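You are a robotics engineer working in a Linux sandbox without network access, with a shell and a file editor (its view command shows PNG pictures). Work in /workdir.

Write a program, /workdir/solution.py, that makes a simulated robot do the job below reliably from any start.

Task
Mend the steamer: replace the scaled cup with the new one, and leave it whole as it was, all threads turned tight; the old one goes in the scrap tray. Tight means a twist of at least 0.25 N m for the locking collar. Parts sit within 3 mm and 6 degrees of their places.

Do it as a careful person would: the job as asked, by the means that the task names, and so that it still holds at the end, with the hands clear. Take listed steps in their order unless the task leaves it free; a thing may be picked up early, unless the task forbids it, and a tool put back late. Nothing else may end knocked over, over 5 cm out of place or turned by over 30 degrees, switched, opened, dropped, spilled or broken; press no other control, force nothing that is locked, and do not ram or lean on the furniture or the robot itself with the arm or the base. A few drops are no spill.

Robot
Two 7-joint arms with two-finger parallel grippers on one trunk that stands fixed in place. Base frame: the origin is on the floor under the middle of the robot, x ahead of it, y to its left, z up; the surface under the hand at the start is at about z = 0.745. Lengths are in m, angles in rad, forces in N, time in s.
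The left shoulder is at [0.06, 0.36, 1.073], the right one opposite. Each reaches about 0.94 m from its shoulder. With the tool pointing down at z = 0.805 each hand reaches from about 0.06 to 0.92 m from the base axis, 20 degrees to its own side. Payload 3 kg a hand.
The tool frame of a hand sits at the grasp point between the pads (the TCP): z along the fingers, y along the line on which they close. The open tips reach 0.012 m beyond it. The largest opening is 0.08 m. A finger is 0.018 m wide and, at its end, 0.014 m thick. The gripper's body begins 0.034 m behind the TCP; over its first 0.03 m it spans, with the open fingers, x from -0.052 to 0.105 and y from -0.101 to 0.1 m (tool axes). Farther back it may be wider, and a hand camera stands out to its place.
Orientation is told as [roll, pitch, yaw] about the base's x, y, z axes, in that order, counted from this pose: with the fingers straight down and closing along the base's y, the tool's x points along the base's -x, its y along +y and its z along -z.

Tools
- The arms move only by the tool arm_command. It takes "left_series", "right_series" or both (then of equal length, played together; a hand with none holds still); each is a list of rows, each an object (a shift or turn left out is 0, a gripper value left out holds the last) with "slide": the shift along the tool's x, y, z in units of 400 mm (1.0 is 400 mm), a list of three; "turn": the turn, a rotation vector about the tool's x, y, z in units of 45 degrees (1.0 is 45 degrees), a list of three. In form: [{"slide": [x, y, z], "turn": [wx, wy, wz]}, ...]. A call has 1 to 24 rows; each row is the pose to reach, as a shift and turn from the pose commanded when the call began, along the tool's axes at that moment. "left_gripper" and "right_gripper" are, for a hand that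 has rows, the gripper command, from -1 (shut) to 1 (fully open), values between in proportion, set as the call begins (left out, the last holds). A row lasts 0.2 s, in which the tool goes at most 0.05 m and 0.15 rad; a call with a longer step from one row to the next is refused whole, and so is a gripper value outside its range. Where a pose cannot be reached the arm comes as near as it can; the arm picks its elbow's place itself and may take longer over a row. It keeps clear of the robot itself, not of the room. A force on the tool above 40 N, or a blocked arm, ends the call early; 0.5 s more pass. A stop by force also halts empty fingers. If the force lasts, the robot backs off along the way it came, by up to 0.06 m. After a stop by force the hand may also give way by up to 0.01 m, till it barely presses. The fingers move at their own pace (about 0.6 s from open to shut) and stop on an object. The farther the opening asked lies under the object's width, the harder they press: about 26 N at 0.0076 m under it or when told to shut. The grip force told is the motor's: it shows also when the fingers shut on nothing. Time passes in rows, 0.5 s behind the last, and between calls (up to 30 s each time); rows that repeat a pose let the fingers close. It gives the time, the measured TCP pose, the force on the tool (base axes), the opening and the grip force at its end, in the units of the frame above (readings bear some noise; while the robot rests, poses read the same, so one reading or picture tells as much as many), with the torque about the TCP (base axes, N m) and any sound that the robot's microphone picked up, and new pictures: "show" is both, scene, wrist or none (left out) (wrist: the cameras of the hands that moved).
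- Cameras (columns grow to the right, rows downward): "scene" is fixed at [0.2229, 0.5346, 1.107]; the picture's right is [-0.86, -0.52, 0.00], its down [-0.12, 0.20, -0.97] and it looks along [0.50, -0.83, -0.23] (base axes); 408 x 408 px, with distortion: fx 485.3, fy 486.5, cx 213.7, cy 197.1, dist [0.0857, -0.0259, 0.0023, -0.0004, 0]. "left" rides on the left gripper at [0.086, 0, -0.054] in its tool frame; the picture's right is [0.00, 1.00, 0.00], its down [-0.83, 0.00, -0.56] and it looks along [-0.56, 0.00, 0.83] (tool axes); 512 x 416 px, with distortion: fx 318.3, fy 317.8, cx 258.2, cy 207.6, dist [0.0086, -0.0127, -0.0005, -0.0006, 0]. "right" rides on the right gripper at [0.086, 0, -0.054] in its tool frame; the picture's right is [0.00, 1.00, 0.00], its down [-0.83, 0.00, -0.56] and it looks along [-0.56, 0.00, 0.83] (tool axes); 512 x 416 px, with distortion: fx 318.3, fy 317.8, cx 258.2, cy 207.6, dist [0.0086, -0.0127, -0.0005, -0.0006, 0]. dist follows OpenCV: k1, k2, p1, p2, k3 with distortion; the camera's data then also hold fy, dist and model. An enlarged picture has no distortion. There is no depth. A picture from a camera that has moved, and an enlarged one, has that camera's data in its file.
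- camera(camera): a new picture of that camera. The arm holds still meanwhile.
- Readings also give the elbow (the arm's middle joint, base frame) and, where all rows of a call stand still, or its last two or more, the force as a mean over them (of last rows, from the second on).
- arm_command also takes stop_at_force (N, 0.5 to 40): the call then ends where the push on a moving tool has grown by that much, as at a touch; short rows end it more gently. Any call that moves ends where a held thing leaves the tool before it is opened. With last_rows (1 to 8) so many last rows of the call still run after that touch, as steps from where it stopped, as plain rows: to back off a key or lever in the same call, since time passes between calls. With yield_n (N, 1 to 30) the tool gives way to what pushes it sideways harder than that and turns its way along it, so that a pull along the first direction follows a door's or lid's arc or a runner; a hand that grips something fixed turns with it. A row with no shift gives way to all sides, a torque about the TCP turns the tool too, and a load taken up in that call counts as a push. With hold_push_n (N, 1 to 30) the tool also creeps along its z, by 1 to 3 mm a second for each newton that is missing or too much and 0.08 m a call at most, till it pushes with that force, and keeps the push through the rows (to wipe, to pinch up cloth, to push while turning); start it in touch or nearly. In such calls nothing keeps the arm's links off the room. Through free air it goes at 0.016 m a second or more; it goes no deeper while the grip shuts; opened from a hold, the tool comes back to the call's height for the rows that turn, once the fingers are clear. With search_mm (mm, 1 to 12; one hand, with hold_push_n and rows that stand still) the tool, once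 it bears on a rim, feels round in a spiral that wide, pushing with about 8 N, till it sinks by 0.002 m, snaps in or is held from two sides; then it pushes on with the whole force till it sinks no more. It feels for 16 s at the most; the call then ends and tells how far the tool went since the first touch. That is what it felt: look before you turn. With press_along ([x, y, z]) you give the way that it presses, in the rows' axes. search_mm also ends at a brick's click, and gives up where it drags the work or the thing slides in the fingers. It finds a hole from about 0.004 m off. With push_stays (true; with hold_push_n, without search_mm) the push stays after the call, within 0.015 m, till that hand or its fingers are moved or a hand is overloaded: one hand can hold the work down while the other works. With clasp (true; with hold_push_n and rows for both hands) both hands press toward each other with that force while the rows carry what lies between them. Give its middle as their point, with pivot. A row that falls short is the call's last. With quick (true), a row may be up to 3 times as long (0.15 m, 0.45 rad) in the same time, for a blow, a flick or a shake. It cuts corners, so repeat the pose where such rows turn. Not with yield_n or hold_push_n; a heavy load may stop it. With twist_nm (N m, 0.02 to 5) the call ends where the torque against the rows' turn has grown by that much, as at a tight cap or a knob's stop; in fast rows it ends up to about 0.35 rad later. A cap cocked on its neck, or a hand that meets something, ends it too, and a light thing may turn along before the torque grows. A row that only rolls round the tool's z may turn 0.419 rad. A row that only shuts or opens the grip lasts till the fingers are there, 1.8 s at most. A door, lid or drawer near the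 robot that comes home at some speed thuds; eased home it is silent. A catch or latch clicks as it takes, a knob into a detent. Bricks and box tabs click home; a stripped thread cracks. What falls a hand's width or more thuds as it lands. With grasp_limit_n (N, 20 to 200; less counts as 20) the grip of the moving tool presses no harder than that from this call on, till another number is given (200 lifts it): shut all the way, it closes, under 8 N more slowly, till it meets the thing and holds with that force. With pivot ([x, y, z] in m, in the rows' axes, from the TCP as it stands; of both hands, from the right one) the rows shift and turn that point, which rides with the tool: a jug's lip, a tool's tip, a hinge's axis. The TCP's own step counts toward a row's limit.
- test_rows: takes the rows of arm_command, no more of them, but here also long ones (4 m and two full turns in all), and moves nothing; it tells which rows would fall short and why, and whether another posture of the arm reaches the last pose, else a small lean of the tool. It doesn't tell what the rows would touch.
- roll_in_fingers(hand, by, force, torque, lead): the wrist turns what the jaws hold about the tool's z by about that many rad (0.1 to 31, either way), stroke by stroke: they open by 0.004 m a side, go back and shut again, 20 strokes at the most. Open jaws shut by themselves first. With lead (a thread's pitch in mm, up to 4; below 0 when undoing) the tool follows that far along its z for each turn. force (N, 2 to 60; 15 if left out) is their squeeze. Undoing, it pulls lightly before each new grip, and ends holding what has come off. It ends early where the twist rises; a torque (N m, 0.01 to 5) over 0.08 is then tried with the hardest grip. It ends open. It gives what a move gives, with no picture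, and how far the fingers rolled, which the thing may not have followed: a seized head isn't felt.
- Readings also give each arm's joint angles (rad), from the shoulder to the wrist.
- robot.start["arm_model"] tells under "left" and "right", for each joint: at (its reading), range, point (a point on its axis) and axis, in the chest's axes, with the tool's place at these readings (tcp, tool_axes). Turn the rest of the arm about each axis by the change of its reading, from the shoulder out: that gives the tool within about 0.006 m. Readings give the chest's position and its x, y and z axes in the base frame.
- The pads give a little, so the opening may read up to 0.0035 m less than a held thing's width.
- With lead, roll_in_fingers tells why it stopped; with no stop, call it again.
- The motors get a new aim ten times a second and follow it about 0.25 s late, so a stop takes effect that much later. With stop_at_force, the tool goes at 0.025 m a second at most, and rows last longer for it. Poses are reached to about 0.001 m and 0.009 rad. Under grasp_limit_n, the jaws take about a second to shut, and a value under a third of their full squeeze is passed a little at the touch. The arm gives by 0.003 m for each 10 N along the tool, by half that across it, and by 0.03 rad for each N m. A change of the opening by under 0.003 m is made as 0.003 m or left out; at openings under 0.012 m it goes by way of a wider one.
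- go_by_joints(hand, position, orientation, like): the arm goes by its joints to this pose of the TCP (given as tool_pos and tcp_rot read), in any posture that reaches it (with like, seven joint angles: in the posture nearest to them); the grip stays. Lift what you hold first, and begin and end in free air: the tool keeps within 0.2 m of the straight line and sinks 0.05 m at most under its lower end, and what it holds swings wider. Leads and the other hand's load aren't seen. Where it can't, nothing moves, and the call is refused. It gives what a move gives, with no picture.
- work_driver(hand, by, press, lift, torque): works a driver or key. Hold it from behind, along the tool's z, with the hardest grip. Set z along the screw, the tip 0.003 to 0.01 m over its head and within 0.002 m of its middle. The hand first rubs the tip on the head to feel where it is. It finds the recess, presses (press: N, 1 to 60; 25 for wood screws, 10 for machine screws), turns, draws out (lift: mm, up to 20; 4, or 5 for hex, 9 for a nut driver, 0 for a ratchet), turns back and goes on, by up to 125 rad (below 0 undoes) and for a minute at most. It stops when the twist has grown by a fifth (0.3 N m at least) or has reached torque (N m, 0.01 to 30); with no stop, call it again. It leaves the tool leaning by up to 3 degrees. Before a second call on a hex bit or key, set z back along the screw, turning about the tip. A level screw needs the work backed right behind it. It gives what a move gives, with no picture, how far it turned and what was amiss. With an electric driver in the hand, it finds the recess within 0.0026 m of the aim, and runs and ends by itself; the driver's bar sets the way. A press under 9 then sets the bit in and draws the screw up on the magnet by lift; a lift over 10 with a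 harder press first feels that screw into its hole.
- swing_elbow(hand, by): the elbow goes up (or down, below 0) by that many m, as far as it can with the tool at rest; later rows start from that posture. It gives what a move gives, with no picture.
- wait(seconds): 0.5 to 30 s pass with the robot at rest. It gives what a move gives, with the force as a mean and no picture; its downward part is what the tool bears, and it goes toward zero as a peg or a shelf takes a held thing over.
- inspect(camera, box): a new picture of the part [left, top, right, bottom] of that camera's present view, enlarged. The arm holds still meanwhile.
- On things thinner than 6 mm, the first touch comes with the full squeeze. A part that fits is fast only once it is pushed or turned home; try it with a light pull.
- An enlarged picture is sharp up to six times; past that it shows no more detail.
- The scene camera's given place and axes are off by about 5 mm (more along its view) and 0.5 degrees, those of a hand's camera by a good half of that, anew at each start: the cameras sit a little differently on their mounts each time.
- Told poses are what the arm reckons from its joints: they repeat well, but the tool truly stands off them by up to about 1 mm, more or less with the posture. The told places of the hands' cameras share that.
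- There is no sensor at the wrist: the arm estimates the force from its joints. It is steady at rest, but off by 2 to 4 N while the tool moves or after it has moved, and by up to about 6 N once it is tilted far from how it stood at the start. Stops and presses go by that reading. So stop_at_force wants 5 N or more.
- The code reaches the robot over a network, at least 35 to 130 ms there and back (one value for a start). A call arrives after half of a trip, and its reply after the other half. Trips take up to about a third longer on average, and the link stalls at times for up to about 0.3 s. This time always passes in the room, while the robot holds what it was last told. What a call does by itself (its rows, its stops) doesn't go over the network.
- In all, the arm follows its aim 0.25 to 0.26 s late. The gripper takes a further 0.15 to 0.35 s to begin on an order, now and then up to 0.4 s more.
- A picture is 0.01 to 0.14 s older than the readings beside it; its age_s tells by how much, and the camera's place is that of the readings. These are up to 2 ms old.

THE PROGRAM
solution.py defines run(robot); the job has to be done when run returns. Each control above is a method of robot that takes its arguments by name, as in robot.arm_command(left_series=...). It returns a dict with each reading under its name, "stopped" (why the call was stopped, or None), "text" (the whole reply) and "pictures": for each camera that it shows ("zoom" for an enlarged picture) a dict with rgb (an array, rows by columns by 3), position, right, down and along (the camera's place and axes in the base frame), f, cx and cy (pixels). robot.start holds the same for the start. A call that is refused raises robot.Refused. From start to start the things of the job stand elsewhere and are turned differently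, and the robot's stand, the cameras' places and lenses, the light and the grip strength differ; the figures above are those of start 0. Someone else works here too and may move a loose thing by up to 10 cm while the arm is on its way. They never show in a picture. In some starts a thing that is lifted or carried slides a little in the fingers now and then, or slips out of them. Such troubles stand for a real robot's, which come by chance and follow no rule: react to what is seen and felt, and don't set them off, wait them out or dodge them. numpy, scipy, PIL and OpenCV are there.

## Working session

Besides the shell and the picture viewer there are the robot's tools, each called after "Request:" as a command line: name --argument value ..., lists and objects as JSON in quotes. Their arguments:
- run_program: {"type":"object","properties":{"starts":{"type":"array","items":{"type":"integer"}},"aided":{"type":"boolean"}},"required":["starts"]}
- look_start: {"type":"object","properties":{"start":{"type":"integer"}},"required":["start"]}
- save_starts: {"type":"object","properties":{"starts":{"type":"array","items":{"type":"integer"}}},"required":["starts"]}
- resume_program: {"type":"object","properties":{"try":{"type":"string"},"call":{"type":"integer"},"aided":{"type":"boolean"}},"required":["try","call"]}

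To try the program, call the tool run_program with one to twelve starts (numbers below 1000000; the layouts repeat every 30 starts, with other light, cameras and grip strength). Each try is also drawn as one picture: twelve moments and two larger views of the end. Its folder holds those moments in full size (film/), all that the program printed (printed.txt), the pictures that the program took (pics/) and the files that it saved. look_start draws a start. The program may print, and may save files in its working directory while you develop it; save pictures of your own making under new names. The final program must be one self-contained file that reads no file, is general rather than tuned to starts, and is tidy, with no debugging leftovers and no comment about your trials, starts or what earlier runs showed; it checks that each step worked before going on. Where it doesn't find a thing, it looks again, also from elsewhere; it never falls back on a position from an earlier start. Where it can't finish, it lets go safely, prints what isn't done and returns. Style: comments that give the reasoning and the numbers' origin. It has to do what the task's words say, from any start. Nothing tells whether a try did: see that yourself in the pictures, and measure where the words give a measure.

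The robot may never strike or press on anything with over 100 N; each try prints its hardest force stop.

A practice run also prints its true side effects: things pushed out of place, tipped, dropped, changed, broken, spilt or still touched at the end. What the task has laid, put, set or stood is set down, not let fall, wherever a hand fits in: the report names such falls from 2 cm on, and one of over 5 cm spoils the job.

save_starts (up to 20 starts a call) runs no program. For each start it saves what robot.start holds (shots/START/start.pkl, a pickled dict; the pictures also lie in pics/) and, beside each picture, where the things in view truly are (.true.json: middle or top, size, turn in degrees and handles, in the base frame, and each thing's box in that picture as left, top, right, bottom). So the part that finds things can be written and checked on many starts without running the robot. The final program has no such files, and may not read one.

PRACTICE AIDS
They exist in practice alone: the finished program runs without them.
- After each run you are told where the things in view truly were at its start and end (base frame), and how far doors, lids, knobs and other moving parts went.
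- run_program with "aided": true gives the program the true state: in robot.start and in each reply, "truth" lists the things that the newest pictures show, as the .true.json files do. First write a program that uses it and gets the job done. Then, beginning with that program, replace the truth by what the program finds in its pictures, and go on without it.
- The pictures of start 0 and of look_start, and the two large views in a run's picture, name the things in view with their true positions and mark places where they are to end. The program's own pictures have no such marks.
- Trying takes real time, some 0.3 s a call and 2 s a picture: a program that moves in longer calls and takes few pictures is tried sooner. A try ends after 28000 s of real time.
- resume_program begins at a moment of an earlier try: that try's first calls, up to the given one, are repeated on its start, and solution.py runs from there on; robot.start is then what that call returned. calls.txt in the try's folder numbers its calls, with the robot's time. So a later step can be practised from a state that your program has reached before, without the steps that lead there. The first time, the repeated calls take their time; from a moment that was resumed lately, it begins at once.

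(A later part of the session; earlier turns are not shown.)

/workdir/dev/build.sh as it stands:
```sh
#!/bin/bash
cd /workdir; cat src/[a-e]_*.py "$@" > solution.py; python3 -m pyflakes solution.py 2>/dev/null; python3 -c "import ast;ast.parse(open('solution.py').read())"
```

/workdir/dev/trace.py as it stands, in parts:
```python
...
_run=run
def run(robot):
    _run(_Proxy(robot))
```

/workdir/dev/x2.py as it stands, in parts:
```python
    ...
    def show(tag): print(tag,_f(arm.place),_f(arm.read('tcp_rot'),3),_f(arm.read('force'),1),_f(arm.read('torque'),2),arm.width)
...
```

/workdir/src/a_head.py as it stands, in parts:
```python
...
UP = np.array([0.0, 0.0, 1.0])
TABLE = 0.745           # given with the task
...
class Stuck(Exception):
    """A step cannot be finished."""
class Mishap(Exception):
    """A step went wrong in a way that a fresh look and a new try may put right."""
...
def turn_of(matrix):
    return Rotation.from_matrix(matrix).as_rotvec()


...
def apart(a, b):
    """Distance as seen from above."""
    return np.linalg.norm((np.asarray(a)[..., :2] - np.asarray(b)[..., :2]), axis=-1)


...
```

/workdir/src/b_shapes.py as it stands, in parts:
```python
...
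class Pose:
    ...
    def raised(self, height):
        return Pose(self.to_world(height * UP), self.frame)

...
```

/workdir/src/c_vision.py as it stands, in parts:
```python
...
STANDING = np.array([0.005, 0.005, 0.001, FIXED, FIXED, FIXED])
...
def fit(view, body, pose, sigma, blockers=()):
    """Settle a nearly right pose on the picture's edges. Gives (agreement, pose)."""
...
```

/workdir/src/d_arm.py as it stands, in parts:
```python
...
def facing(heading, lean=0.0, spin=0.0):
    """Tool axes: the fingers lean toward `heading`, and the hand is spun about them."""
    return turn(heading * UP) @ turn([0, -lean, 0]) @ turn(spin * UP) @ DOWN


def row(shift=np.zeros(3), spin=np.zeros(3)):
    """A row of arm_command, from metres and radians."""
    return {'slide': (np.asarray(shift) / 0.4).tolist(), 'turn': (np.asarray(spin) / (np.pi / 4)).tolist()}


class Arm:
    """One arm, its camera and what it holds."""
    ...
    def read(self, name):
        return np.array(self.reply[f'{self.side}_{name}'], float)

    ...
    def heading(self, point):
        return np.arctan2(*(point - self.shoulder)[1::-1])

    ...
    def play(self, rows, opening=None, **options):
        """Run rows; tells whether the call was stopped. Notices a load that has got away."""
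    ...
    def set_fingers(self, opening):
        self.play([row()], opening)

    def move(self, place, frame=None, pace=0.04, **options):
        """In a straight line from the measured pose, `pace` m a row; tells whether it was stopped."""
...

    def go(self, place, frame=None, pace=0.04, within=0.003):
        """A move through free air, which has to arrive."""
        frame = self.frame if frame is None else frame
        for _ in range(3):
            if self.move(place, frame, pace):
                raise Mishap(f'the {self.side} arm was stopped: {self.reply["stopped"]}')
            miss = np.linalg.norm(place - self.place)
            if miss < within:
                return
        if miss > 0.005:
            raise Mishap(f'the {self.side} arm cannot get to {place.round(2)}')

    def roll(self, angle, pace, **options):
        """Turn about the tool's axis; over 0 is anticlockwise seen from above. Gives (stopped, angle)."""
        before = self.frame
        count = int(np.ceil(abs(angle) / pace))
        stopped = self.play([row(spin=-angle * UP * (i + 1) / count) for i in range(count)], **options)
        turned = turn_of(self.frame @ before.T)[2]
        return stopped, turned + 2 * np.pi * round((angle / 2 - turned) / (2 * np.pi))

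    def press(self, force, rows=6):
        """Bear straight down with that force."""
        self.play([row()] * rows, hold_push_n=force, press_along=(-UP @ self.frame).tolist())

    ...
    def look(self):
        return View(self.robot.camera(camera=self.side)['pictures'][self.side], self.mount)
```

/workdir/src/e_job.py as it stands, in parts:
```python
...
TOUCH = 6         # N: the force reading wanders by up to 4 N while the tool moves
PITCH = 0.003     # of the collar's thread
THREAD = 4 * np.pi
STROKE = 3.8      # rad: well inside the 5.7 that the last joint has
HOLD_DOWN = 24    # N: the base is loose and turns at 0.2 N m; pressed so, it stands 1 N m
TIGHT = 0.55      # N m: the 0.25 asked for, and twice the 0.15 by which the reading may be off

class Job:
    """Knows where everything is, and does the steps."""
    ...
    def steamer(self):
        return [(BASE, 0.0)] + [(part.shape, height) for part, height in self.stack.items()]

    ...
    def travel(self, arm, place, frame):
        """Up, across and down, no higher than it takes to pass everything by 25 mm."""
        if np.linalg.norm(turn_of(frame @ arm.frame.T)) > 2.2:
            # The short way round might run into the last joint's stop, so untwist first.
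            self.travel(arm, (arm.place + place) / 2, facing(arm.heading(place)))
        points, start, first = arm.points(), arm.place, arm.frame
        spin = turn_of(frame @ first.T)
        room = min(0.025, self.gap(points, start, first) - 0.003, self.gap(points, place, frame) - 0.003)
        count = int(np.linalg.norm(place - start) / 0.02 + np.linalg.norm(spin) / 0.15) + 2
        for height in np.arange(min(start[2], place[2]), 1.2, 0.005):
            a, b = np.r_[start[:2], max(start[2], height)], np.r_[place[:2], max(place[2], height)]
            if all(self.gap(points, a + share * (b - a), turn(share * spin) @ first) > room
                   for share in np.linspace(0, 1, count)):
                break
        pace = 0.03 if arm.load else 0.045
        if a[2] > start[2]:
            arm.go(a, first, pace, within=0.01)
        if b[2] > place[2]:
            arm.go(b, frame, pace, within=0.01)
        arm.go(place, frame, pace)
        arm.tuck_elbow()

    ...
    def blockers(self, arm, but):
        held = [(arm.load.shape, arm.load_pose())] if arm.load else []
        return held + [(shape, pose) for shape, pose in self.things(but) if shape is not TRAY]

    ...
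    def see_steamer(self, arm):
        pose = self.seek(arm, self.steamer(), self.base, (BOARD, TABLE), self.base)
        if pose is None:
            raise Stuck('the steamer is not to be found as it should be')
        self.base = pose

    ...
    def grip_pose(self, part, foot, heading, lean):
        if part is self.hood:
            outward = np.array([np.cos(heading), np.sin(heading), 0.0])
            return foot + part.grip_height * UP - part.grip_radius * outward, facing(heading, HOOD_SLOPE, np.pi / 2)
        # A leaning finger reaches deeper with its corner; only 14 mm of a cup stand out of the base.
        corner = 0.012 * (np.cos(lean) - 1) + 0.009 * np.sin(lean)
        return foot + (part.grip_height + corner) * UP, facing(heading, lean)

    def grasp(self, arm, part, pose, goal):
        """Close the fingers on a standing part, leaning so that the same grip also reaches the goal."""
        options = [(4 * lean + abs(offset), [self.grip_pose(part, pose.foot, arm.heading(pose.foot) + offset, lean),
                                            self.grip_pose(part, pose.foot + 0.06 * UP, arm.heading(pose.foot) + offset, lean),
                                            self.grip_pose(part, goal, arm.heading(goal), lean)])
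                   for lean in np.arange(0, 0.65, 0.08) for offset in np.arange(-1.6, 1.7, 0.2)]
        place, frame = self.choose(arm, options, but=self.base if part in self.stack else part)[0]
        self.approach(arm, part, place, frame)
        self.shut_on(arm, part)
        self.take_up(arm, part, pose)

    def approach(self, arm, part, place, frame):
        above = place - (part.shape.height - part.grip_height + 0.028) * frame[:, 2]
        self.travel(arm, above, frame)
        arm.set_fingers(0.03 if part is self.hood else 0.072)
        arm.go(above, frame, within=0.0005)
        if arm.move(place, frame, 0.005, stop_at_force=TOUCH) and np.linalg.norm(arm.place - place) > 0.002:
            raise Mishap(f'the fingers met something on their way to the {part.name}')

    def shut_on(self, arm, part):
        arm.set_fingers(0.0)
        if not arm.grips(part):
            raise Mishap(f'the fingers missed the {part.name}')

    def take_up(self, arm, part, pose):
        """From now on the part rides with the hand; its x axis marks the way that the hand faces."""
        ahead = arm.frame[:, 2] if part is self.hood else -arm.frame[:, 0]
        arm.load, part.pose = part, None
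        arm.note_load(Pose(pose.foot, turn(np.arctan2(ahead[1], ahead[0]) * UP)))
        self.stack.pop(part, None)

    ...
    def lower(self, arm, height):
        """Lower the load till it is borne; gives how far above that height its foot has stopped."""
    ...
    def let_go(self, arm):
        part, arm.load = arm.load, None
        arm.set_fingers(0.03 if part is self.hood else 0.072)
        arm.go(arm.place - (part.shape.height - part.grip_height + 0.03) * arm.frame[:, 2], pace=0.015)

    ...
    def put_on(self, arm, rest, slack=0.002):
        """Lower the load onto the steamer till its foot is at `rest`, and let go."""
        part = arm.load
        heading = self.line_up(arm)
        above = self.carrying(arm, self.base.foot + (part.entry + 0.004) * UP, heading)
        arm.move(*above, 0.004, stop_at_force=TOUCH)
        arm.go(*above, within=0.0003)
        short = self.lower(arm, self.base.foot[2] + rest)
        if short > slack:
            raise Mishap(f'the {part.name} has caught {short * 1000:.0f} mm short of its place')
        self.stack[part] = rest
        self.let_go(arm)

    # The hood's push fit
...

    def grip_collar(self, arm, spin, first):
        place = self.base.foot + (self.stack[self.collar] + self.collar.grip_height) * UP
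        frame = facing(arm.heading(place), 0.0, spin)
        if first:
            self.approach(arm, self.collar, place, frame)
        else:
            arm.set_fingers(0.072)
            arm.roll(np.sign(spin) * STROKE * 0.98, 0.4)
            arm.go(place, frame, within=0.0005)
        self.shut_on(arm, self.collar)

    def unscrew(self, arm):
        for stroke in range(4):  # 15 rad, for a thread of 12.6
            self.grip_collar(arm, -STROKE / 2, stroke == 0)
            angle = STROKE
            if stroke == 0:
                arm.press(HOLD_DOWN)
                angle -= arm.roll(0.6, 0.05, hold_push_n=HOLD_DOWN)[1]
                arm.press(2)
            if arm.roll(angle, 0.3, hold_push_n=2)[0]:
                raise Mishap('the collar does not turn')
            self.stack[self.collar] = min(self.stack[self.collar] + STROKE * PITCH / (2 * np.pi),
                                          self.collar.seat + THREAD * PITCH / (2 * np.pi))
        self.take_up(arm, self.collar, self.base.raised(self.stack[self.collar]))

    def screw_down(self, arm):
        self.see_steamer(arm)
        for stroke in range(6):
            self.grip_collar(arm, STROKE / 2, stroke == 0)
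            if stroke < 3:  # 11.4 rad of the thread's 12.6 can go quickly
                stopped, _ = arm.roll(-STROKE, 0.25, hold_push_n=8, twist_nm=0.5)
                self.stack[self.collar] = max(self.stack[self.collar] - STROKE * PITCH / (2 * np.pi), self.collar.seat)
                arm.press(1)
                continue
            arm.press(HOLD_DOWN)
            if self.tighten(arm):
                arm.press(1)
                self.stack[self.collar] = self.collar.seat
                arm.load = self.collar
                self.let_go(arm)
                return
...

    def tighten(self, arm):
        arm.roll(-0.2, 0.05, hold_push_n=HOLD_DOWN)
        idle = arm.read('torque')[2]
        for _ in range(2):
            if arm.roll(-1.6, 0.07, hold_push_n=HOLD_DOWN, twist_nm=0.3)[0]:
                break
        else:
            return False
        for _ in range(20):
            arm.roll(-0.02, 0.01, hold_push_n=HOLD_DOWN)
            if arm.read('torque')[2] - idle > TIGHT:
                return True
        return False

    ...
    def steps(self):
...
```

```bash
cd /workdir; python3 - <<'E'
import re
p='src/d_arm.py'; s=open(p).read()
old=s[s.index("    def go(self"):s.index("    def roll(self")]
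new='''    def go(self, place, frame=None, pace=0.04):
        """A move through free air, which has to arrive.

        Each move lands within about 0.5 mm, however short it is, so nothing finer is corrected.
        """
        frame = self.frame if frame is None else frame
        for allowed in (0.002, 0.003, 0.005):
            if self.move(place, frame, pace):
                raise Mishap(f'the {self.side} arm was stopped: {self.reply["stopped"]}')
            if np.linalg.norm(place - self.place) < allowed:
                return
        raise Mishap(f'the {self.side} arm cannot get to {place.round(2)}')

'''
s=s.replace(old,new); open(p,'w').write(s)
p='src/e_job.py'; s=open(p).read()
s=s.replace(", within=0.01)",")")
s=s.replace('''        self.approach(arm, part, place, frame)
        self.shut_on(arm, part)
''','''        self.approach(arm, part, place, frame)
        self.shut_on(arm, part)
''')
old=s[s.index("    def approach(self"):s.index("    def shut_on(self")]
new='''    def approach(self, arm, part, place, frame):
        """Bring the open fingers round a part, after a last look that it is still there."""
        above = place - (part.shape.height - part.grip_height + 0.028) * frame[:, 2]
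        self.travel(arm, above, frame)
        arm.set_fingers(0.03 if part is self.hood else 0.072)
        body, pose, but = (self.steamer(), self.base, self.base) if part in self.stack else ([(part.shape, 0.0)], part.pose, part)
        score, seen = fit(arm.look(), body, pose, STANDING, self.blockers(arm, but))
        if score < 0.4 or apart(seen.foot, pose.foot) > 0.003:
            raise Mishap(f'the {part.name} is no longer where it was')
        if arm.move(place, frame, 0.005, stop_at_force=TOUCH) and np.linalg.norm(arm.place - place) > 0.002:
            raise Mishap(f'the fingers met something on their way to the {part.name}')

'''
s=s.replace(old,new)
s=s.replace('''        arm.go(*above, within=0.0003)
        short = self.lower(arm, self.base.foot[2] + rest)
''','''        short = self.lower(arm, self.base.foot[2] + rest)
        if short > slack and part is not self.hood:
            arm.play([row()] * 3, hold_push_n=8, search_mm=3, press_along=(-UP @ arm.frame).tolist())
            arm.press(1)
            short = self.lower(arm, self.base.foot[2] + rest)
''')
old=s[s.index("    def grip_collar(self"):s.index("    def tighten(self")]
new='''    def grip_collar(self, arm, spin, first):
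        place = self.base.foot + (self.stack[self.collar] + self.collar.grip_height) * UP
        frame = facing(arm.heading(place), 0.0, spin)
        if first:
            self.approach(arm, self.collar, place, frame)
        else:
            # Turning has centred the hand on the thread better than any picture, so it stays there.
            arm.press(1)
            place[:2] = arm.place[:2]
            arm.set_fingers(0.072)
            arm.roll(np.sign(spin) * STROKE * 0.9, 0.4)
            arm.go(place, frame)
        self.shut_on(arm, self.collar)

    def unscrew(self, arm):
        for stroke in range(4):  # 15 rad, for a thread of 12.6
            self.grip_collar(arm, -STROKE / 2, stroke == 0)
            angle = STROKE
            if stroke == 0:
                arm.press(HOLD_DOWN)
                angle -= arm.roll(0.6, 0.05, hold_push_n=HOLD_DOWN)[1]
            arm.press(STEADY)
            if arm.roll(angle, 0.2, hold_push_n=STEADY)[0]:
                raise Mishap('the collar does not turn')
            self.stack[self.collar] = min(self.stack[self.collar] + STROKE * PITCH / (2 * np.pi),
                                          self.collar.seat + THREAD * PITCH / (2 * np.pi))
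        arm.press(1)
        self.take_up(arm, self.collar, self.base.raised(self.stack[self.collar]))

    def screw_down(self, arm):
        self.see_steamer(arm)
        for stroke in range(6):
            self.grip_collar(arm, STROKE / 2, stroke == 0)
            if stroke < 3:  # 11.4 rad of the thread's 12.6 can go quickly
                arm.press(STEADY)
                stopped, _ = arm.roll(-STROKE, 0.2, hold_push_n=STEADY, twist_nm=0.5)
                self.stack[self.collar] = max(self.stack[self.collar] - STROKE * PITCH / (2 * np.pi), self.collar.seat)
                continue
            arm.press(HOLD_DOWN)
            if self.tighten(arm):
                arm.press(1)
                self.stack[self.collar] = self.collar.seat
                arm.load = self.collar
                self.let_go(arm)
                return
        raise Stuck('the collar does not come tight')

'''
s=s.replace(old,new)
s=s.replace("TIGHT = 0.55","STEADY = 10       # N: enough to keep the base from being dragged while the collar runs free\nTIGHT = 0.55")
old=s[s.index("def run(robot)"):]
new='''    def back_off(self):
        """After a mishap: fingers that hold no load open, and the hands rise clear of the work."""
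        for arm in self.arms:
            if arm.place[2] < 1.0:
                if not arm.load:
                    arm.set_fingers(max(arm.width, 0.03) if arm.width < 0.035 else 0.072)
                arm.move(arm.place - 0.04 * (UP * -1 if arm.load else arm.frame[:, 2]), pace=0.01)


def run(robot):
    job = Job(robot)
    for name, step in job.steps():
        print(name)
        for attempt in range(3):
            try:
                step()
                break
            except Mishap as trouble:
                print('MISHAP', trouble)
                job.back_off()
            except Stuck as trouble:
                print('Not done:', name, '-', trouble)
                return
        else:
            print('Not done:', name)
            return
'''
s=s.replace("\n\n\n"+old,"\n\n"+new)
open(p,'w').write(s)
E
dev/build.sh dev/trace.py; cat > dev/show.sh <<'E'
#!/bin/bash
# usage: show.sh RUNPREFIX from to
d=$(ls -d /workdir/runs/$1* | tail -1); cut -c1-400 $d/printed.txt | awk -v a=${2:-0} -v b=${3:-9999} '/^#/{n=substr($1,2)+0} n>=a&&n<=b' | if [ -z "$4" ]; then sed 's/ \(new\|base\|hood\|collar\|basket\|sca\|tray\|top\)=.*//'; else cat; fi | cut -c1-${W:-220}
E
chmod +x dev/show.sh
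```

```text
(no output)
```

Request:
run_program --starts '[12]' --aided true

```text
start 12: the program crashed; ended at 379 s after 238 calls; force stops 0; side effects: none; picture: runs/026_start12/film.png
truly, at the start (base frame, m): new cup middle [0.635, 0.272, 0.781], turned -37.0 degrees; vent lid middle [0.66, 0.01, 0.872], turned -90.0 degrees; locking collar middle [0.66, 0.01, 0.866], turned -90.0 degrees; face hood middle [0.66, 0.01, 0.935], turned -90.0 degrees; scrap top [0.575, -0.265, 0.758], turned -90.0 degrees; scrap tray middle [0.575, -0.265, 0.765], turned -90.0 degrees; steamer base middle [0.66, 0.01, 0.796], turned -90.0 degrees; leaflet middle [0.915, -0.09, 0.878], turned -89.0 degrees; grey work board middle [0.64, -0.01, 0.749], turned -90.0 degrees
truly, at the end (base frame, m): vent lid middle [0.663, 0.009, 0.872], turned -93.0 degrees; locking collar middle [0.663, 0.009, 0.866], turned -55.0 degrees; face hood middle [0.398, 0.071, 0.789], turned -160.0 degrees; scaled cup middle [0.576, -0.262, 0.785], turned -111.0 degrees; scrap top [0.576, -0.265, 0.758], turned -90.0 degrees; grey work board middle [0.641, -0.01, 0.749], turned -90.0 degrees; steamer base middle [0.663, 0.009, 0.796], turned -93.0 degrees; scrap tray middle [0.576, -0.265, 0.765], turned -90.0 degrees
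lf.base.foot + (self.top() + 0.018) * UP)
    ~~~~~~~~~~^^^^^^^^^^^^^^^^^^^^^^^^^^^^^^^^^^^^^^^^^^^^^^^^^^^^^^^
  File "solution.py", line 884, in fetch
    self.see_part(arm, part)
    ~~~~~~~~~~~~~^^^^^^^^^^^
  File "solution.py", line 720, in see_part
    pose = self.seek(arm, [(part.shape, 0.0)], part.pose, (BOARD, TABLE), part)
  File "solution.py", line 705, in seek
    pose = self.close_look(arm, body, last, levels, but)
  File "solution.py", line 697, in close_look
    view = self.look_at(arm, body, guess, distance=0.16 + body[0][0].radius)
  File "solution.py", line 669, in look_at
    self.travel(arm, place, frame)
    ~~~~~~~~~~~^^^^^^^^^^^^^^^^^^^
  File "solution.py", line 609, in travel
    self.travel(arm, (arm.place + place) / 2, facing(arm.heading(place)))
    ~~~~~~~~~~~^^^^^^^^^^^^^^^^^^^^^^^^^^^^^^^^^^^^^^^^^^^^^^^^^^^^^^^^^^
  File "solution.py", line 609, in travel
    self.travel(arm, (arm.place + place) / 2, facing(arm.heading(place)))
    ~~~~~~~~~~~^^^^^^^^^^^^^^^^^^^^^^^^^^^^^^^^^^^^^^^^^^^^^^^^^^^^^^^^^^
  File "solution.py", line 609, in travel
    self.travel(arm, (arm.place + place) / 2, facing(arm.heading(place)))
    ~~~~~~~~~~~^^^^^^^^^^^^^^^^^^^^^^^^^^^^^^^^^^^^^^^^^^^^^^^^^^^^^^^^^^
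  [Previous line repeated 980 more times]
  File "solution.py", line 607, in travel
    if np.linalg.norm(turn_of(frame @ arm.frame.T)) > 2.2:
                      ~~~~~~~^^^^^^^^^^^^^^^^^^^^^
  File "solution.py", line 33, in turn_of
    return Rotation.from_matrix(matrix).as_rotvec()
           ~~~~~~~~~~~~~~~~~~~~^^^^^^^^
  File "scipy/spatial/transform/_rotation.pyx", line 1151, in scipy.spatial.transform._rotation.Rotation.from_matrix
    if not (np.all(np.isfinite(atol)) and np.all(np.isfinite(rtol))):
            ~~~~~~^^^^^^^^^^^^^^^^^^^
    return _wrapreduction_any_all(a, np.logical_and, 'all', axis, out,
                                  keepdims=keepdims, where=where)
    return reduction(axis=axis, out=out, **passkwargs)
RecursionError: maximum recursion depth exceeded
```

```bash
cd /workdir; dev/show.sh 026 114 240 | grep -v '^  File\|^    [a-z~^]'; dev/show.sh 026 114 135 t | grep pic
```

```text
#114 189.9 r approach<grasp<fetch [0.6603 0.0103 0.8521] [-0.00 0.00 0.55] F [-1 0 2] Tz 0.23 w 0.072 el -0.22 
#115 191.6 r set_fingers<shut_on<grasp [0.6608 0.0099 0.8521] [0.00 0.00 0.55] F [-0 0 1] Tz 0.15 w 0.0517 el -0.22 
#116 193.7 r go<lift_off<fetch [0.6611 0.0094 0.9046] [0.00 0.00 0.55] F [-1 0 -0] Tz 0.05 w 0.0517 el -0.23 
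#117 pic right lift_off<fetch<scrap
       find_held 0.71 [0.6619 0.0099 0.8504] tilt 0.1  shift [-0.1 0.1 0.4]
       fit 0.86 [0.6613 0.0103 0.7530]
#118 198.2 r go<travel<overviews [0.3187 -0.2616 1.1180] [0.00 -0.01 0.00] F [-0 2 -1] Tz 0.10 w 0.0517 el -0.44 
#119 199.1 r go<travel<overviews [0.3206 -0.2611 1.1200] [0.00 0.01 0.00] F [-1 0 0] Tz 0.14 w 0.0517 el -0.44 
#120 pic right overviews<see_tray<scrap
       find_tray None
#121 201.2 r go<travel<overviews [0.4203 -0.1113 1.1208] [0.00 -0.00 -0.29] F [-1 0 1] Tz 0.13 w 0.0517 el -0.36 
#122 pic right overviews<see_tray<scrap
       find_tray [ 0.575   -0.26125  0.7575 ]
#123 204.5 r go<travel<set_down [0.5739 -0.2628 0.8365] [-0.00 0.01 0.19] F [-3 0 1] Tz 0.10 w 0.0517 el -0.33 
#124 pic right set_down<scrap<run
       find_held 0.77 [0.5745 -0.2631 0.7831] tilt 0.5  shift [0.1 -0.3 -0.9]
#125 205.7 r go<set_down<scrap [0.5745 -0.2619 0.8317] [0.00 0.00 0.19] F [-1 0 1] Tz 0.19 w 0.0517 el -0.33 
#126 207.8 r lower<set_down<scrap [0.5751 -0.2614 0.8109] [0.00 0.00 0.19] F [-1 1 2] Tz 0.30 w 0.0517 el -0.32 stopped in row 8 (right hand): force
#127 208.9 r set_fingers<let_go<set_down [0.5751 -0.2614 0.8109] [0.00 0.00 0.19] F [-1 1 1] Tz 0.33 w 0.0717 el -0.32 
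#128 210.1 r go<let_go<set_down [0.5744 -0.2616 0.8411] [0.00 0.00 0.19] F [-0 2 1] Tz 0.11 w 0.0717 el -0.33 
put on the new cup
#129 212.7 r go<travel<rest [0.3410 -0.3794 1.1426] [0.00 0.00 -0.00] F [-1 0 1] Tz 0.07 w 0.0717 el -0.37 
#130 215.2 l go<travel<look_at [0.6236 0.2738 0.8865] [0.01 0.00 -0.15] F [0 2 2] Tz -0.01 w 0.0715 el 0.32 
#131 pic left look_at<close_look<seek
       fit 0.82 [0.6352 0.2719 0.7536]
       fit 0.60 [0.6410 0.2693 0.7454]
#132 216.6 l go<travel<approach [0.6360 0.2722 0.8362] [-0.00 0.00 -0.15] F [1 -1 2] Tz 0.16 w 0.0715 el 0.32 
#133 217.3 l set_fingers<approach<grasp [0.6361 0.2724 0.8363] [-0.00 0.00 -0.15] F [0 -1 2] Tz 0.22 w 0.0715 el 0.32 
#134 pic left approach<grasp<fetch
       fit 0.80 [0.6354 0.2717 0.7534]
#135 219.4 l approach<grasp<fetch [0.6343 0.2719 0.8070] [-0.00 0.00 -0.15] F [-0 2 2] Tz 0.14 w 0.0715 el 0.31 
#136 221.1 l set_fingers<shut_on<grasp [0.6351 0.2715 0.8070] [-0.00 0.00 -0.15] F [-1 2 1] Tz 0.03 w 0.0515 el 0.31 
#137 222.6 l go<fetch<put_in [0.6348 0.2720 0.8373] [-0.00 0.00 -0.15] F [-1 0 2] Tz 0.04 w 0.0515 el 0.32 
#138 224.3 l go<travel<line_up [0.6348 0.2717 0.8974] [-0.00 0.00 -0.15] F [1 0 2] Tz 0.03 w 0.0515 el 0.32 
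#139 226.8 l go<travel<line_up [0.6620 0.0096 0.9093] [-0.00 -0.00 -0.52] F [-1 0 -0] Tz 0.10 w 0.0515 el 0.24 
#140 pic left line_up<put_on<put_in
       find_held 0.86 [0.6628 0.0093 0.8555] tilt 0.8  shift [-0.6 -0.4 0.4]
       fit 0.90 [0.6612 0.0099 0.7531]
#141 228.0 l go<travel<line_up [0.6608 0.0107 0.9019] [-0.01 0.01 -0.52] F [0 2 -1] Tz 0.17 w 0.0515 el 0.24 
#142 229.2 l put_on<put_in<run [0.6611 0.0105 0.8964] [-0.01 0.01 -0.53] F [-0 1 -2] Tz 0.10 w 0.0515 el 0.24 
#143 232.4 l lower<put_on<put_in [0.6614 0.0105 0.8520] [-0.01 0.01 -0.53] F [-2 -0 1] Tz -0.03 w 0.0515 el 0.23 stopped in row 14 (left hand): force
#144 233.6 l set_fingers<let_go<put_on [0.6614 0.0105 0.8519] [-0.01 0.01 -0.53] F [-1 -0 1] Tz -0.01 w 0.0715 el 0.23 
#145 234.8 l go<let_go<put_on [0.6616 0.0108 0.8818] [-0.01 0.01 -0.53] F [0 1 1] Tz 0.12 w 0.0715 el 0.24 
put on the herb basket
#146 235.7 l go<travel<look_at [0.6613 0.0104 0.8863] [-0.01 0.01 -0.53] F [-0 2 0] Tz 0.07 w 0.0715 el 0.24 
#147 238.1 l go<travel<look_at [0.3688 -0.1572 0.8873] [-0.00 -0.00 -1.03] F [1 -2 1] Tz -0.04 w 0.0715 el 0.20 
#148 239.1 l go<travel<look_at [0.3686 -0.1571 0.8759] [-0.00 -0.00 -1.03] F [-3 1 -0] Tz 0.09 w 0.0715 el 0.20 
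#149 pic left look_at<close_look<seek
       fit 0.57 [0.3662 -0.1565 0.7529]
       fit 0.76 [0.3698 -0.1596 0.7442]
#150 240.4 l go<travel<approach [0.3692 -0.1597 0.8214] [0.01 0.00 -1.03] F [0 2 1] Tz -0.03 w 0.0715 el 0.18 
#151 241.2 l set_fingers<approach<grasp [0.3693 -0.1596 0.8213] [0.01 0.00 -1.03] F [-0 2 1] Tz -0.02 w 0.0715 el 0.18 
#152 pic left approach<grasp<fetch
       fit 0.76 [0.3700 -0.1599 0.7441]
#153 244.0 l approach<grasp<fetch [0.3700 -0.1593 0.7739] [-0.00 -0.00 -1.03] F [0 1 1] Tz 0.05 w 0.0715 el 0.16 
#154 245.7 l set_fingers<shut_on<grasp [0.3700 -0.1593 0.7740] [-0.00 -0.00 -1.03] F [0 0 1] Tz 0.04 w 0.0495 el 0.16 
#155 247.3 l go<fetch<put_in [0.3700 -0.1595 0.8036] [-0.00 -0.00 -1.03] F [-1 0 0] Tz 0.10 w 0.0495 el 0.17 
#156 249.2 l go<travel<line_up [0.3706 -0.1596 0.8847] [-0.00 -0.00 -1.03] F [-1 -1 1] Tz 0.06 w 0.0495 el 0.20 
#157 252.3 l go<travel<line_up [0.6617 0.0102 0.8984] [0.00 0.00 -0.53] F [-0 1 2] Tz 0.19 w 0.0495 el 0.24 
#158 pic left line_up<put_on<put_in
       find_held 0.72 [0.6621 0.0094 0.8686] tilt 0.3  shift [-0.7 -0.4 -0.1]
       fit 0.80 [0.6612 0.0097 0.7530]
#159 253.6 l go<travel<line_up [0.6606 0.0103 0.8923] [-0.01 0.00 -0.52] F [-0 1 1] Tz -0.01 w 0.0495 el 0.24 
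#160 254.8 l put_on<put_in<run [0.6609 0.0104 0.8853] [0.00 0.01 -0.52] F [1 0 3] Tz -0.02 w 0.0495 el 0.23 
#161 256.7 l lower<put_on<put_in [0.6613 0.0100 0.8664] [0.00 0.01 -0.52] F [-2 1 7] Tz 0.00 w 0.0495 el 0.23 
#162 258.3 l set_fingers<let_go<put_on [0.6612 0.0101 0.8664] [0.00 0.01 -0.52] F [0 0 0] Tz 0.09 w 0.0715 el 0.23 
#163 259.9 l go<let_go<put_on [0.6611 0.0102 0.9113] [0.00 0.01 -0.52] F [-0 1 1] Tz 0.02 w 0.0715 el 0.24 
#164 260.8 l go<let_go<put_on [0.6619 0.0094 0.9157] [0.00 0.01 -0.52] F [1 2 2] Tz -0.03 w 0.0715 el 0.24 
put on the locking collar
#165 261.8 l go<travel<look_at [0.6617 0.0097 0.9222] [0.00 0.01 -0.52] F [1 0 2] Tz 0.02 w 0.0715 el 0.24 
#166 264.3 l go<travel<look_at [0.7926 0.3788 0.9233] [0.01 -0.00 0.02] F [1 2 2] Tz 0.03 w 0.0715 el 0.35 
#167 265.3 l go<travel<look_at [0.7922 0.3792 0.8972] [-0.00 0.00 0.03] F [1 -1 1] Tz 0.03 w 0.0715 el 0.35 
#168 pic left look_at<close_look<seek
       fit 0.59 [0.7966 0.3781 0.7523]
       fit 0.84 [0.8004 0.3799 0.7442]
#169 266.6 l go<travel<approach [0.8005 0.3796 0.8453] [0.00 -0.01 0.03] F [2 0 0] Tz 0.02 w 0.0715 el 0.35 
#170 267.4 l set_fingers<approach<grasp [0.8006 0.3796 0.8456] [0.00 -0.01 0.03] F [2 0 1] Tz 0.02 w 0.0715 el 0.35 
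#171 pic left approach<grasp<fetch
       fit 0.83 [0.8007 0.3797 0.7442]
#172 270.1 l approach<grasp<fetch [0.8001 0.3795 0.8029] [-0.01 -0.00 0.03] F [1 2 3] Tz 0.15 w 0.0715 el 0.35 
#173 271.7 l set_fingers<shut_on<grasp [0.7997 0.3798 0.8029] [-0.00 0.01 0.03] F [0 1 0] Tz 0.10 w 0.054 el 0.35 
#174 273.3 l go<fetch<put_in [0.7999 0.3795 0.8328] [-0.00 0.01 0.03] F [-0 -1 1] Tz 0.14 w 0.054 el 0.35 
#175 275.4 l go<travel<line_up [0.7998 0.3801 0.9327] [-0.00 0.01 0.03] F [1 -2 0] Tz 0.02 w 0.054 el 0.35 
#176 279.0 l go<travel<line_up [0.6605 0.0093 0.9618] [-0.00 0.00 -0.53] F [-1 0 2] Tz 0.07 w 0.054 el 0.25 
#177 pic left line_up<put_on<put_in
       find_held 0.78 [0.6611 0.0084 0.9031] tilt 0.1  shift [-0.0 -0.4 0.1]
       fit 0.86 [0.6613 0.0099 0.7532]
#178 280.3 l go<travel<line_up [0.6609 0.0109 0.9542] [-0.00 0.00 -0.53] F [-1 1 0] Tz 0.05 w 0.054 el 0.25 
#179 283.6 l put_on<put_in<run [0.6604 0.0110 0.9027] [-0.00 0.00 -0.52] F [2 -0 0] Tz 0.11 w 0.054 el 0.24 
#180 285.2 l lower<put_on<put_in [0.6612 0.0106 0.8931] [-0.00 0.00 -0.52] F [0 -1 2] Tz -0.01 w 0.054 el 0.24 stopped in row 5 (left hand): force
#181 286.4 l set_fingers<let_go<put_on [0.6611 0.0106 0.8931] [-0.00 0.00 -0.52] F [-0 0 2] Tz -0.04 w 0.072 el 0.24 
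#182 287.7 l go<let_go<put_on [0.6604 0.0106 0.9373] [-0.00 0.00 -0.52] F [0 0 1] Tz -0.05 w 0.072 el 0.24 
tighten the collar
#183 288.7 l go<travel<look_at [0.6435 0.0205 0.9655] [-0.00 0.00 -0.53] F [-1 -1 1] Tz 0.06 w 0.072 el 0.26 
#184 pic left look_at<close_look<seek
       fit 0.89 [0.6613 0.0099 0.7533]
       fit 0.72 [0.6616 0.0096 0.7490]
#185 292.7 l go<travel<approach [0.6611 0.0101 0.9347] [-0.00 -0.00 1.38] F [1 -0 1] Tz 0.14 w 0.072 el 0.21 
#186 293.5 l set_fingers<approach<grip_collar [0.6610 0.0101 0.9347] [0.00 -0.00 1.38] F [1 -0 1] Tz 0.06 w 0.072 el 0.21 
#187 pic left approach<grip_collar<screw_down
       fit 0.90 [0.6615 0.0101 0.7535]
#188 296.2 l approach<grip_collar<screw_down [0.6611 0.0100 0.8933] [0.00 -0.00 1.38] F [-1 0 2] Tz -0.01 w 0.072 el 0.21 
#189 298.0 l set_fingers<shut_on<grip_collar [0.6614 0.0099 0.8935] [0.00 -0.00 1.38] F [-1 1 2] Tz -0.03 w 0.054 el 0.21 
#190 299.8 l press<screw_down<run [0.6614 0.0099 0.8935] [0.00 -0.00 1.38] F [-3 2 10] Tz -0.02 w 0.054 el 0.21 
#191 304.1 l roll<screw_down<run [0.6618 0.0104 0.8919] [0.00 -0.00 -2.42] F [-3 4 11] Tz 0.00 w 0.054 el 0.29 
#192 305.9 l press<grip_collar<screw_down [0.6617 0.0104 0.8919] [0.00 -0.00 -2.42] F [1 2 3] Tz 0.02 w 0.054 el 0.29 
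#193 307.0 l set_fingers<grip_collar<screw_down [0.6618 0.0102 0.8941] [0.00 -0.00 -2.43] F [-0 -2 2] Tz 0.06 w 0.072 el 0.29 
#194 309.4 l roll<grip_collar<screw_down [0.6617 0.0098 0.8939] [0.00 -0.00 1.00] F [-0 0 0] Tz -0.09 w 0.072 el 0.22 
#195 310.7 l go<grip_collar<screw_down [0.6614 0.0107 0.8913] [0.00 0.00 1.37] F [2 1 2] Tz 0.01 w 0.072 el 0.21 
#196 312.4 l set_fingers<shut_on<grip_collar [0.6614 0.0108 0.8913] [0.00 0.00 1.37] F [2 1 2] Tz 0.00 w 0.0542 el 0.21 
#197 314.1 l press<screw_down<run [0.6615 0.0107 0.8913] [0.00 0.00 1.37] F [-2 3 10] Tz 0.00 w 0.0542 el 0.21 
#198 318.5 l roll<screw_down<run [0.6614 0.0099 0.8895] [0.00 -0.00 -2.43] F [-3 -0 10] Tz -0.09 w 0.0542 el 0.29 
#199 320.2 l press<grip_collar<screw_down [0.6614 0.0100 0.8895] [0.00 -0.00 -2.43] F [0 -3 1] Tz -0.08 w 0.0542 el 0.29 
#200 321.2 l set_fingers<grip_collar<screw_down [0.6617 0.0108 0.8895] [0.00 -0.00 -2.43] F [1 -2 0] Tz -0.12 w 0.0722 el 0.29 
#201 323.5 l roll<grip_collar<screw_down [0.6613 0.0104 0.8898] [-0.00 0.01 0.99] F [-1 2 2] Tz 0.14 w 0.0722 el 0.22 
#202 324.9 l go<grip_collar<screw_down [0.6611 0.0100 0.8893] [-0.00 -0.00 1.37] F [1 0 2] Tz 0.09 w 0.0722 el 0.21 
#203 326.5 l set_fingers<shut_on<grip_collar [0.6615 0.0101 0.8894] [0.00 -0.00 1.37] F [-0 0 2] Tz 0.09 w 0.0532 el 0.21 
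#204 328.3 l press<screw_down<run [0.6616 0.0100 0.8894] [0.00 -0.00 1.37] F [-3 2 12] Tz 0.07 w 0.0532 el 0.21 
#205 332.6 l roll<screw_down<run [0.6617 0.0100 0.8877] [0.00 0.01 -2.44] F [-2 2 8] Tz 0.13 w 0.0532 el 0.29 
#206 334.4 l press<grip_collar<screw_down [0.6616 0.0101 0.8878] [0.00 0.01 -2.44] F [1 0 1] Tz 0.11 w 0.0532 el 0.29 
#207 335.5 l set_fingers<grip_collar<screw_down [0.6613 0.0101 0.8877] [-0.00 0.00 -2.44] F [-1 2 0] Tz 0.03 w 0.0722 el 0.29 
#208 337.9 l roll<grip_collar<screw_down [0.6616 0.0102 0.8875] [0.00 -0.00 0.99] F [2 -1 -1] Tz 0.05 w 0.0722 el 0.22 
#209 339.2 l go<grip_collar<screw_down [0.6617 0.0104 0.8875] [0.00 0.00 1.37] F [-1 -1 1] Tz 0.05 w 0.0722 el 0.21 
#210 341.1 l set_fingers<shut_on<grip_collar [0.6618 0.0104 0.8875] [0.00 0.00 1.37] F [-1 -1 1] Tz 0.07 w 0.0532 el 0.21 
#211 342.8 l press<screw_down<run [0.6619 0.0097 0.8862] [0.00 0.00 1.37] F [-10 4 23] Tz 0.09 w 0.053 el 0.21 
#212 344.2 l roll<tighten<screw_down [0.6619 0.0095 0.8859] [0.00 0.00 1.17] F [-6 2 25] Tz 0.16 w 0.0527 el 0.21 
#213 347.7 l roll<tighten<screw_down [0.6622 0.0096 0.8857] [0.00 -0.01 0.35] F [-1 1 0] Tz -0.10 w 0.0527 el 0.23 stopped in row 13 (left hand): the torque grew by the amount asked; the commanded pose is now the measure
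#214 348.6 l roll<tighten<screw_down [0.6623 0.0095 0.8856] [0.00 -0.01 0.35] F [-8 5 20] Tz 0.35 w 0.0527 el 0.23 
#215 349.6 l roll<tighten<screw_down [0.6624 0.0095 0.8856] [0.00 -0.01 0.33] F [-10 5 24] Tz 0.54 w 0.0527 el 0.23 
#216 350.5 l roll<tighten<screw_down [0.6625 0.0094 0.8856] [0.00 -0.01 0.32] F [-10 5 25] Tz 0.38 w 0.0527 el 0.23 
#217 351.5 l roll<tighten<screw_down [0.6626 0.0094 0.8856] [0.00 -0.01 0.29] F [-8 3 24] Tz 0.42 w 0.0527 el 0.23 
#218 352.4 l roll<tighten<screw_down [0.6627 0.0094 0.8856] [0.00 -0.01 0.28] F [-8 5 24] Tz 0.44 w 0.0527 el 0.23 
#219 353.4 l roll<tighten<screw_down [0.6626 0.0094 0.8854] [0.00 -0.01 0.25] F [-7 6 24] Tz 0.51 w 0.0527 el 0.23 
#220 354.4 l roll<tighten<screw_down [0.6627 0.0094 0.8854] [0.00 -0.01 0.24] F [-8 6 25] Tz 0.41 w 0.0527 el 0.23 
#221 355.3 l roll<tighten<screw_down [0.6628 0.0093 0.8854] [0.00 -0.01 0.22] F [-9 5 24] Tz 0.56 w 0.0527 el 0.23 
#222 356.3 l roll<tighten<screw_down [0.6630 0.0093 0.8854] [0.00 -0.01 0.19] F [-9 5 23] Tz 0.56 w 0.0527 el 0.23 
#223 357.2 l roll<tighten<screw_down [0.6631 0.0094 0.8854] [0.00 -0.01 0.17] F [-6 4 22] Tz 0.54 w 0.0527 el 0.23 
#224 358.2 l roll<tighten<screw_down [0.6631 0.0093 0.8854] [0.00 -0.01 0.16] F [-7 5 24] Tz 0.55 w 0.0527 el 0.23 
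#225 359.1 l roll<tighten<screw_down [0.6633 0.0092 0.8853] [0.00 -0.01 0.14] F [-9 6 24] Tz 0.58 w 0.0527 el 0.23 
#226 360.1 l roll<tighten<screw_down [0.6634 0.0092 0.8853] [0.00 -0.01 0.13] F [-9 5 24] Tz 1.02 w 0.0527 el 0.23 
#227 361.8 l press<screw_down<run [0.6627 0.0096 0.8855] [0.00 -0.01 0.10] F [3 -0 2] Tz 0.32 w 0.0527 el 0.24 
#228 362.8 l set_fingers<let_go<screw_down [0.6629 0.0101 0.8854] [0.00 -0.01 0.10] F [2 -0 1] Tz 0.13 w 0.0717 el 0.24 
#229 364.2 l go<let_go<screw_down [0.6622 0.0092 0.9295] [0.00 -0.01 0.10] F [-0 1 0] Tz -0.11 w 0.0717 el 0.24 
put on the face hood
#230 366.4 l go<travel<look_at [0.3844 0.0840 0.9273] [0.00 0.00 -0.70] F [0 2 2] Tz 0.15 w 0.0717 el 0.32 
#231 pic left look_at<close_look<seek
       fit 0.36 [0.3930 0.0706 0.7532]
       fit 0.97 [0.3980 0.0707 0.7439]
#232 367.7 l go<travel<travel [0.3563 0.0665 0.8920] [0.00 0.00 -0.86] F [1 -0 2] Tz 0.02 w 0.0717 el 0.31 
#233 374.4 l go<travel<approach [0.3297 0.0494 0.8668] [-0.47 -0.01 1.83] F [1 3 0] Tz -0.20 w 0.0717 el 0.16 
#234 375.2 l go<travel<approach [0.3297 0.0495 0.8668] [-0.47 -0.01 1.83] F [0 3 0] Tz -0.21 w 0.0717 el 0.16 left hand out of reach, approached as far as the arm can: row 1 (row 1: the arm would meet the robot's body; s
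#235 375.9 l go<travel<approach [0.3297 0.0495 0.8668] [-0.47 -0.01 1.83] F [0 4 0] Tz -0.21 w 0.0717 el 0.16 left hand out of reach, approached as far as the arm can: row 1 (row 1: the arm would meet the robot's body; s
#236 376.7 l go<travel<approach [0.3297 0.0495 0.8668] [-0.47 -0.01 1.83] F [0 4 0] Tz -0.20 w 0.0717 el 0.16 left hand out of reach, approached as far as the arm can: row 1 (row 1: the arm would meet the robot's body; s
MISHAP the left arm cannot get to [0.33 0.05 0.86]
#237 377.4 l set_fingers<back_off<run [0.3297 0.0495 0.8668] [-0.47 -0.01 1.83] F [0 3 0] Tz -0.21 w 0.0717 el 0.16 
#238 379.2 l back_off<run<run [0.3121 0.0445 0.9029] [-0.47 -0.01 1.83] F [1 1 -0] Tz -0.04 w 0.0717 el 0.19 
Traceback (most recent call last):
RecursionError: maximum recursion depth exceeded
#117 pic right lift_off<fetch<scrap new=[0.635 0.272 0.781]y-37 basket=[0.370 -0.159 0.759]y-119 collar=[0.800 0.380 0.781]y-20 hood=[0.398 0.071 0.789]y-160 sca=[0.661 0.009 0.878]y-90 base=[0.661 0.010 0.796]y-90 tray=
#120 pic right overviews<see_tray<scrap new=[0.635 0.272 0.781]y-37 basket=[0.370 -0.159 0.759]y-119 collar=[0.800 0.380 0.781]y-20 hood=[0.398 0.071 0.789]y-160 sca=[0.321 -0.261 1.094]y-122 tray=[0.575 -0.265 0.765]y-9
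#122 pic right overviews<see_tray<scrap new=[0.635 0.272 0.781]y-37 basket=[0.370 -0.159 0.759]y-119 collar=[0.800 0.380 0.781]y-20 hood=[0.398 0.071 0.789]y-160 sca=[0.421 -0.112 1.095]y-139 tray=[0.575 -0.265 0.765]y-9
#124 pic right set_down<scrap<run new=[0.635 0.272 0.781]y-37 basket=[0.370 -0.159 0.759]y-119 collar=[0.800 0.380 0.781]y-20 hood=[0.398 0.071 0.789]y-160 sca=[0.574 -0.263 0.811]y-111 tray=[0.575 -0.265 0.765]y-90 base
#131 pic left look_at<close_look<seek new=[0.635 0.272 0.781]y-37 collar=[0.800 0.380 0.781]y-20 hood=[0.398 0.071 0.789]y-160 sca=[0.575 -0.261 0.785]y-111 base=[0.661 0.010 0.796]y-90
#134 pic left approach<grasp<fetch new=[0.635 0.272 0.781]y-37 collar=[0.800 0.380 0.781]y-20 hood=[0.398 0.071 0.789]y-160 sca=[0.575 -0.261 0.785]y-111 base=[0.661 0.010 0.796]y-90
```

```bash
cd /workdir; grep '^#234' runs/026_start12/printed.txt; cat > dev/x3.py <<'E'

def run(robot):
    arm=Arm(robot,'left'); job=Job(robot)
    job.right.go(np.array([0.34,-0.38,1.14]),facing(0)); arm.go(np.array([0.55,0.3,1.0]),facing(0))
    shown=set()
    def test(place,frame):
        hi=np.r_[place[:2],0.95]
        rows=[row((p-arm.place)@arm.frame,turn_of(arm.frame.T@frame)) for p in (hi,place)]
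        o=robot.test_rows(left_series=rows)
        t=o['text']; key=''.join(c for c in t if c.isalpha())
        if key not in shown and len(shown)<7: shown.add(key); print(list(o.keys()),t)
        return '.' if 'short' not in t or 'no row' in t or 'none' in t else 'B' if 'body' in t else 'x'
    for name,part in (('vert',job.basket),('hood',job.hood)):
        out=[]
        for x in np.arange(0.3,0.61,0.05):
            line=''
            for y in np.arange(0.6,-0.31,-0.1):
                foot=np.array([x,y,TABLE]); line+=test(*job.grip_pose(part,foot,arm.heading(foot),0.0))+' '
            out.append('%.2f '%x+line)
        print(name); print('\n'.join(out))
E
dev/build.sh dev/trace.py dev/x3.py
```

```text
#234 375.2 l go<travel<approach [0.3297 0.0495 0.8668] [-0.47 -0.01 1.83] F [0 3 0] Tz -0.21 w 0.0717 el 0.16 left hand out of reach, approached as far as the arm can: row 1 (row 1: the arm would meet the robot's body; short by 0.01 m and 0.035 rad)
```

Request:
run_program --starts '[12]' --aided true

```text
start 12: the program ran to its end; ended at 11 s after 142 calls; force stops 0; side effects: none; picture: runs/027_start12/film.png
truly, at the start (base frame, m): new cup middle [0.635, 0.272, 0.781], turned -37.0 degrees; vent lid middle [0.66, 0.01, 0.872], turned -90.0 degrees; locking collar middle [0.66, 0.01, 0.866], turned -90.0 degrees; face hood middle [0.66, 0.01, 0.935], turned -90.0 degrees; scrap top [0.575, -0.265, 0.758], turned -90.0 degrees; scrap tray middle [0.575, -0.265, 0.765], turned -90.0 degrees; steamer base middle [0.66, 0.01, 0.796], turned -90.0 degrees; leaflet middle [0.915, -0.09, 0.878], turned -89.0 degrees; grey work board middle [0.64, -0.01, 0.749], turned -90.0 degrees
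truly, at the end (base frame, m): new cup middle [0.635, 0.272, 0.781], turned -37.0 degrees; vent lid middle [0.66, 0.01, 0.872], turned -90.0 degrees; locking collar middle [0.66, 0.01, 0.866], turned -90.0 degrees; face hood middle [0.66, 0.01, 0.935], turned -90.0 degrees; scrap top [0.575, -0.265, 0.758], turned -90.0 degrees; steamer base middle [0.66, 0.01, 0.796], turned -90.0 degrees; grey work board middle [0.64, -0.01, 0.749], turned -90.0 degrees
['stopped', 'text', 'every row is in reach', 'truth', 'pictures'] every row is in reach
['stopped', 'text', 'left hand would fall short', 'truth', 'pictures'] left hand would fall short: row 2 (row 2: joint 2, 4 at its end (1 is at the shoulder); short by 0.162 m and 0.0 rad; another posture of the arm reaches the last pose)
['stopped', 'text', 'left hand would fall short', 'truth', 'pictures'] left hand would fall short: row 1, 2 (row 1: the arm would meet the other arm; short by 0.071 m and 0.14 rad; another posture of the arm reaches the last pose)
['stopped', 'text', 'left hand would fall short', 'truth', 'pictures'] left hand would fall short: row 1, 2 (row 1: the arm is stretched; short by 0.024 m and 0.035 rad; no clear posture reaches the last pose from here; it does with the tool turned by [-0.419, -0.314, 0.0] rad about the base axes)
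['stopped', 'text', 'left hand would fall short', 'truth', 'pictures'] left hand would fall short: row 1, 2 (row 1: the arm is stretched; short by 0.063 m and 0.087 rad; no clear posture reaches the last pose from here)
vert
0.30 . . x x . . . . . x 
0.35 . . . . . . . . . x 
0.40 . . . . . . . . . x 
0.45 . . . . . . . . . x 
0.50 . . . . . . . . . . 
0.55 . . . . . . . . . x 
0.60 . . . . . . . . . x 
['stopped', 'text', 'left hand would fall short', 'truth', 'pictures'] left hand would fall short: row 1, 2 (row 1: joint 2, 4 at its end (1 is at the shoulder); short by 0.123 m and 0.75 rad; no clear posture reaches the last pose from here; it does with the tool turned by [0.017, -0.244, -0.087] rad about the base axes)
hood
0.30 x x x x x x . . . . 
0.35 x x x x x . . . . . 
0.40 . x x x x . . . . . 
0.45 . . . . . . . . . . 
0.50 . . . . . . . . . . 
0.55 . . . . . . . . . . 
0.60 . . . . . . . . . .
```

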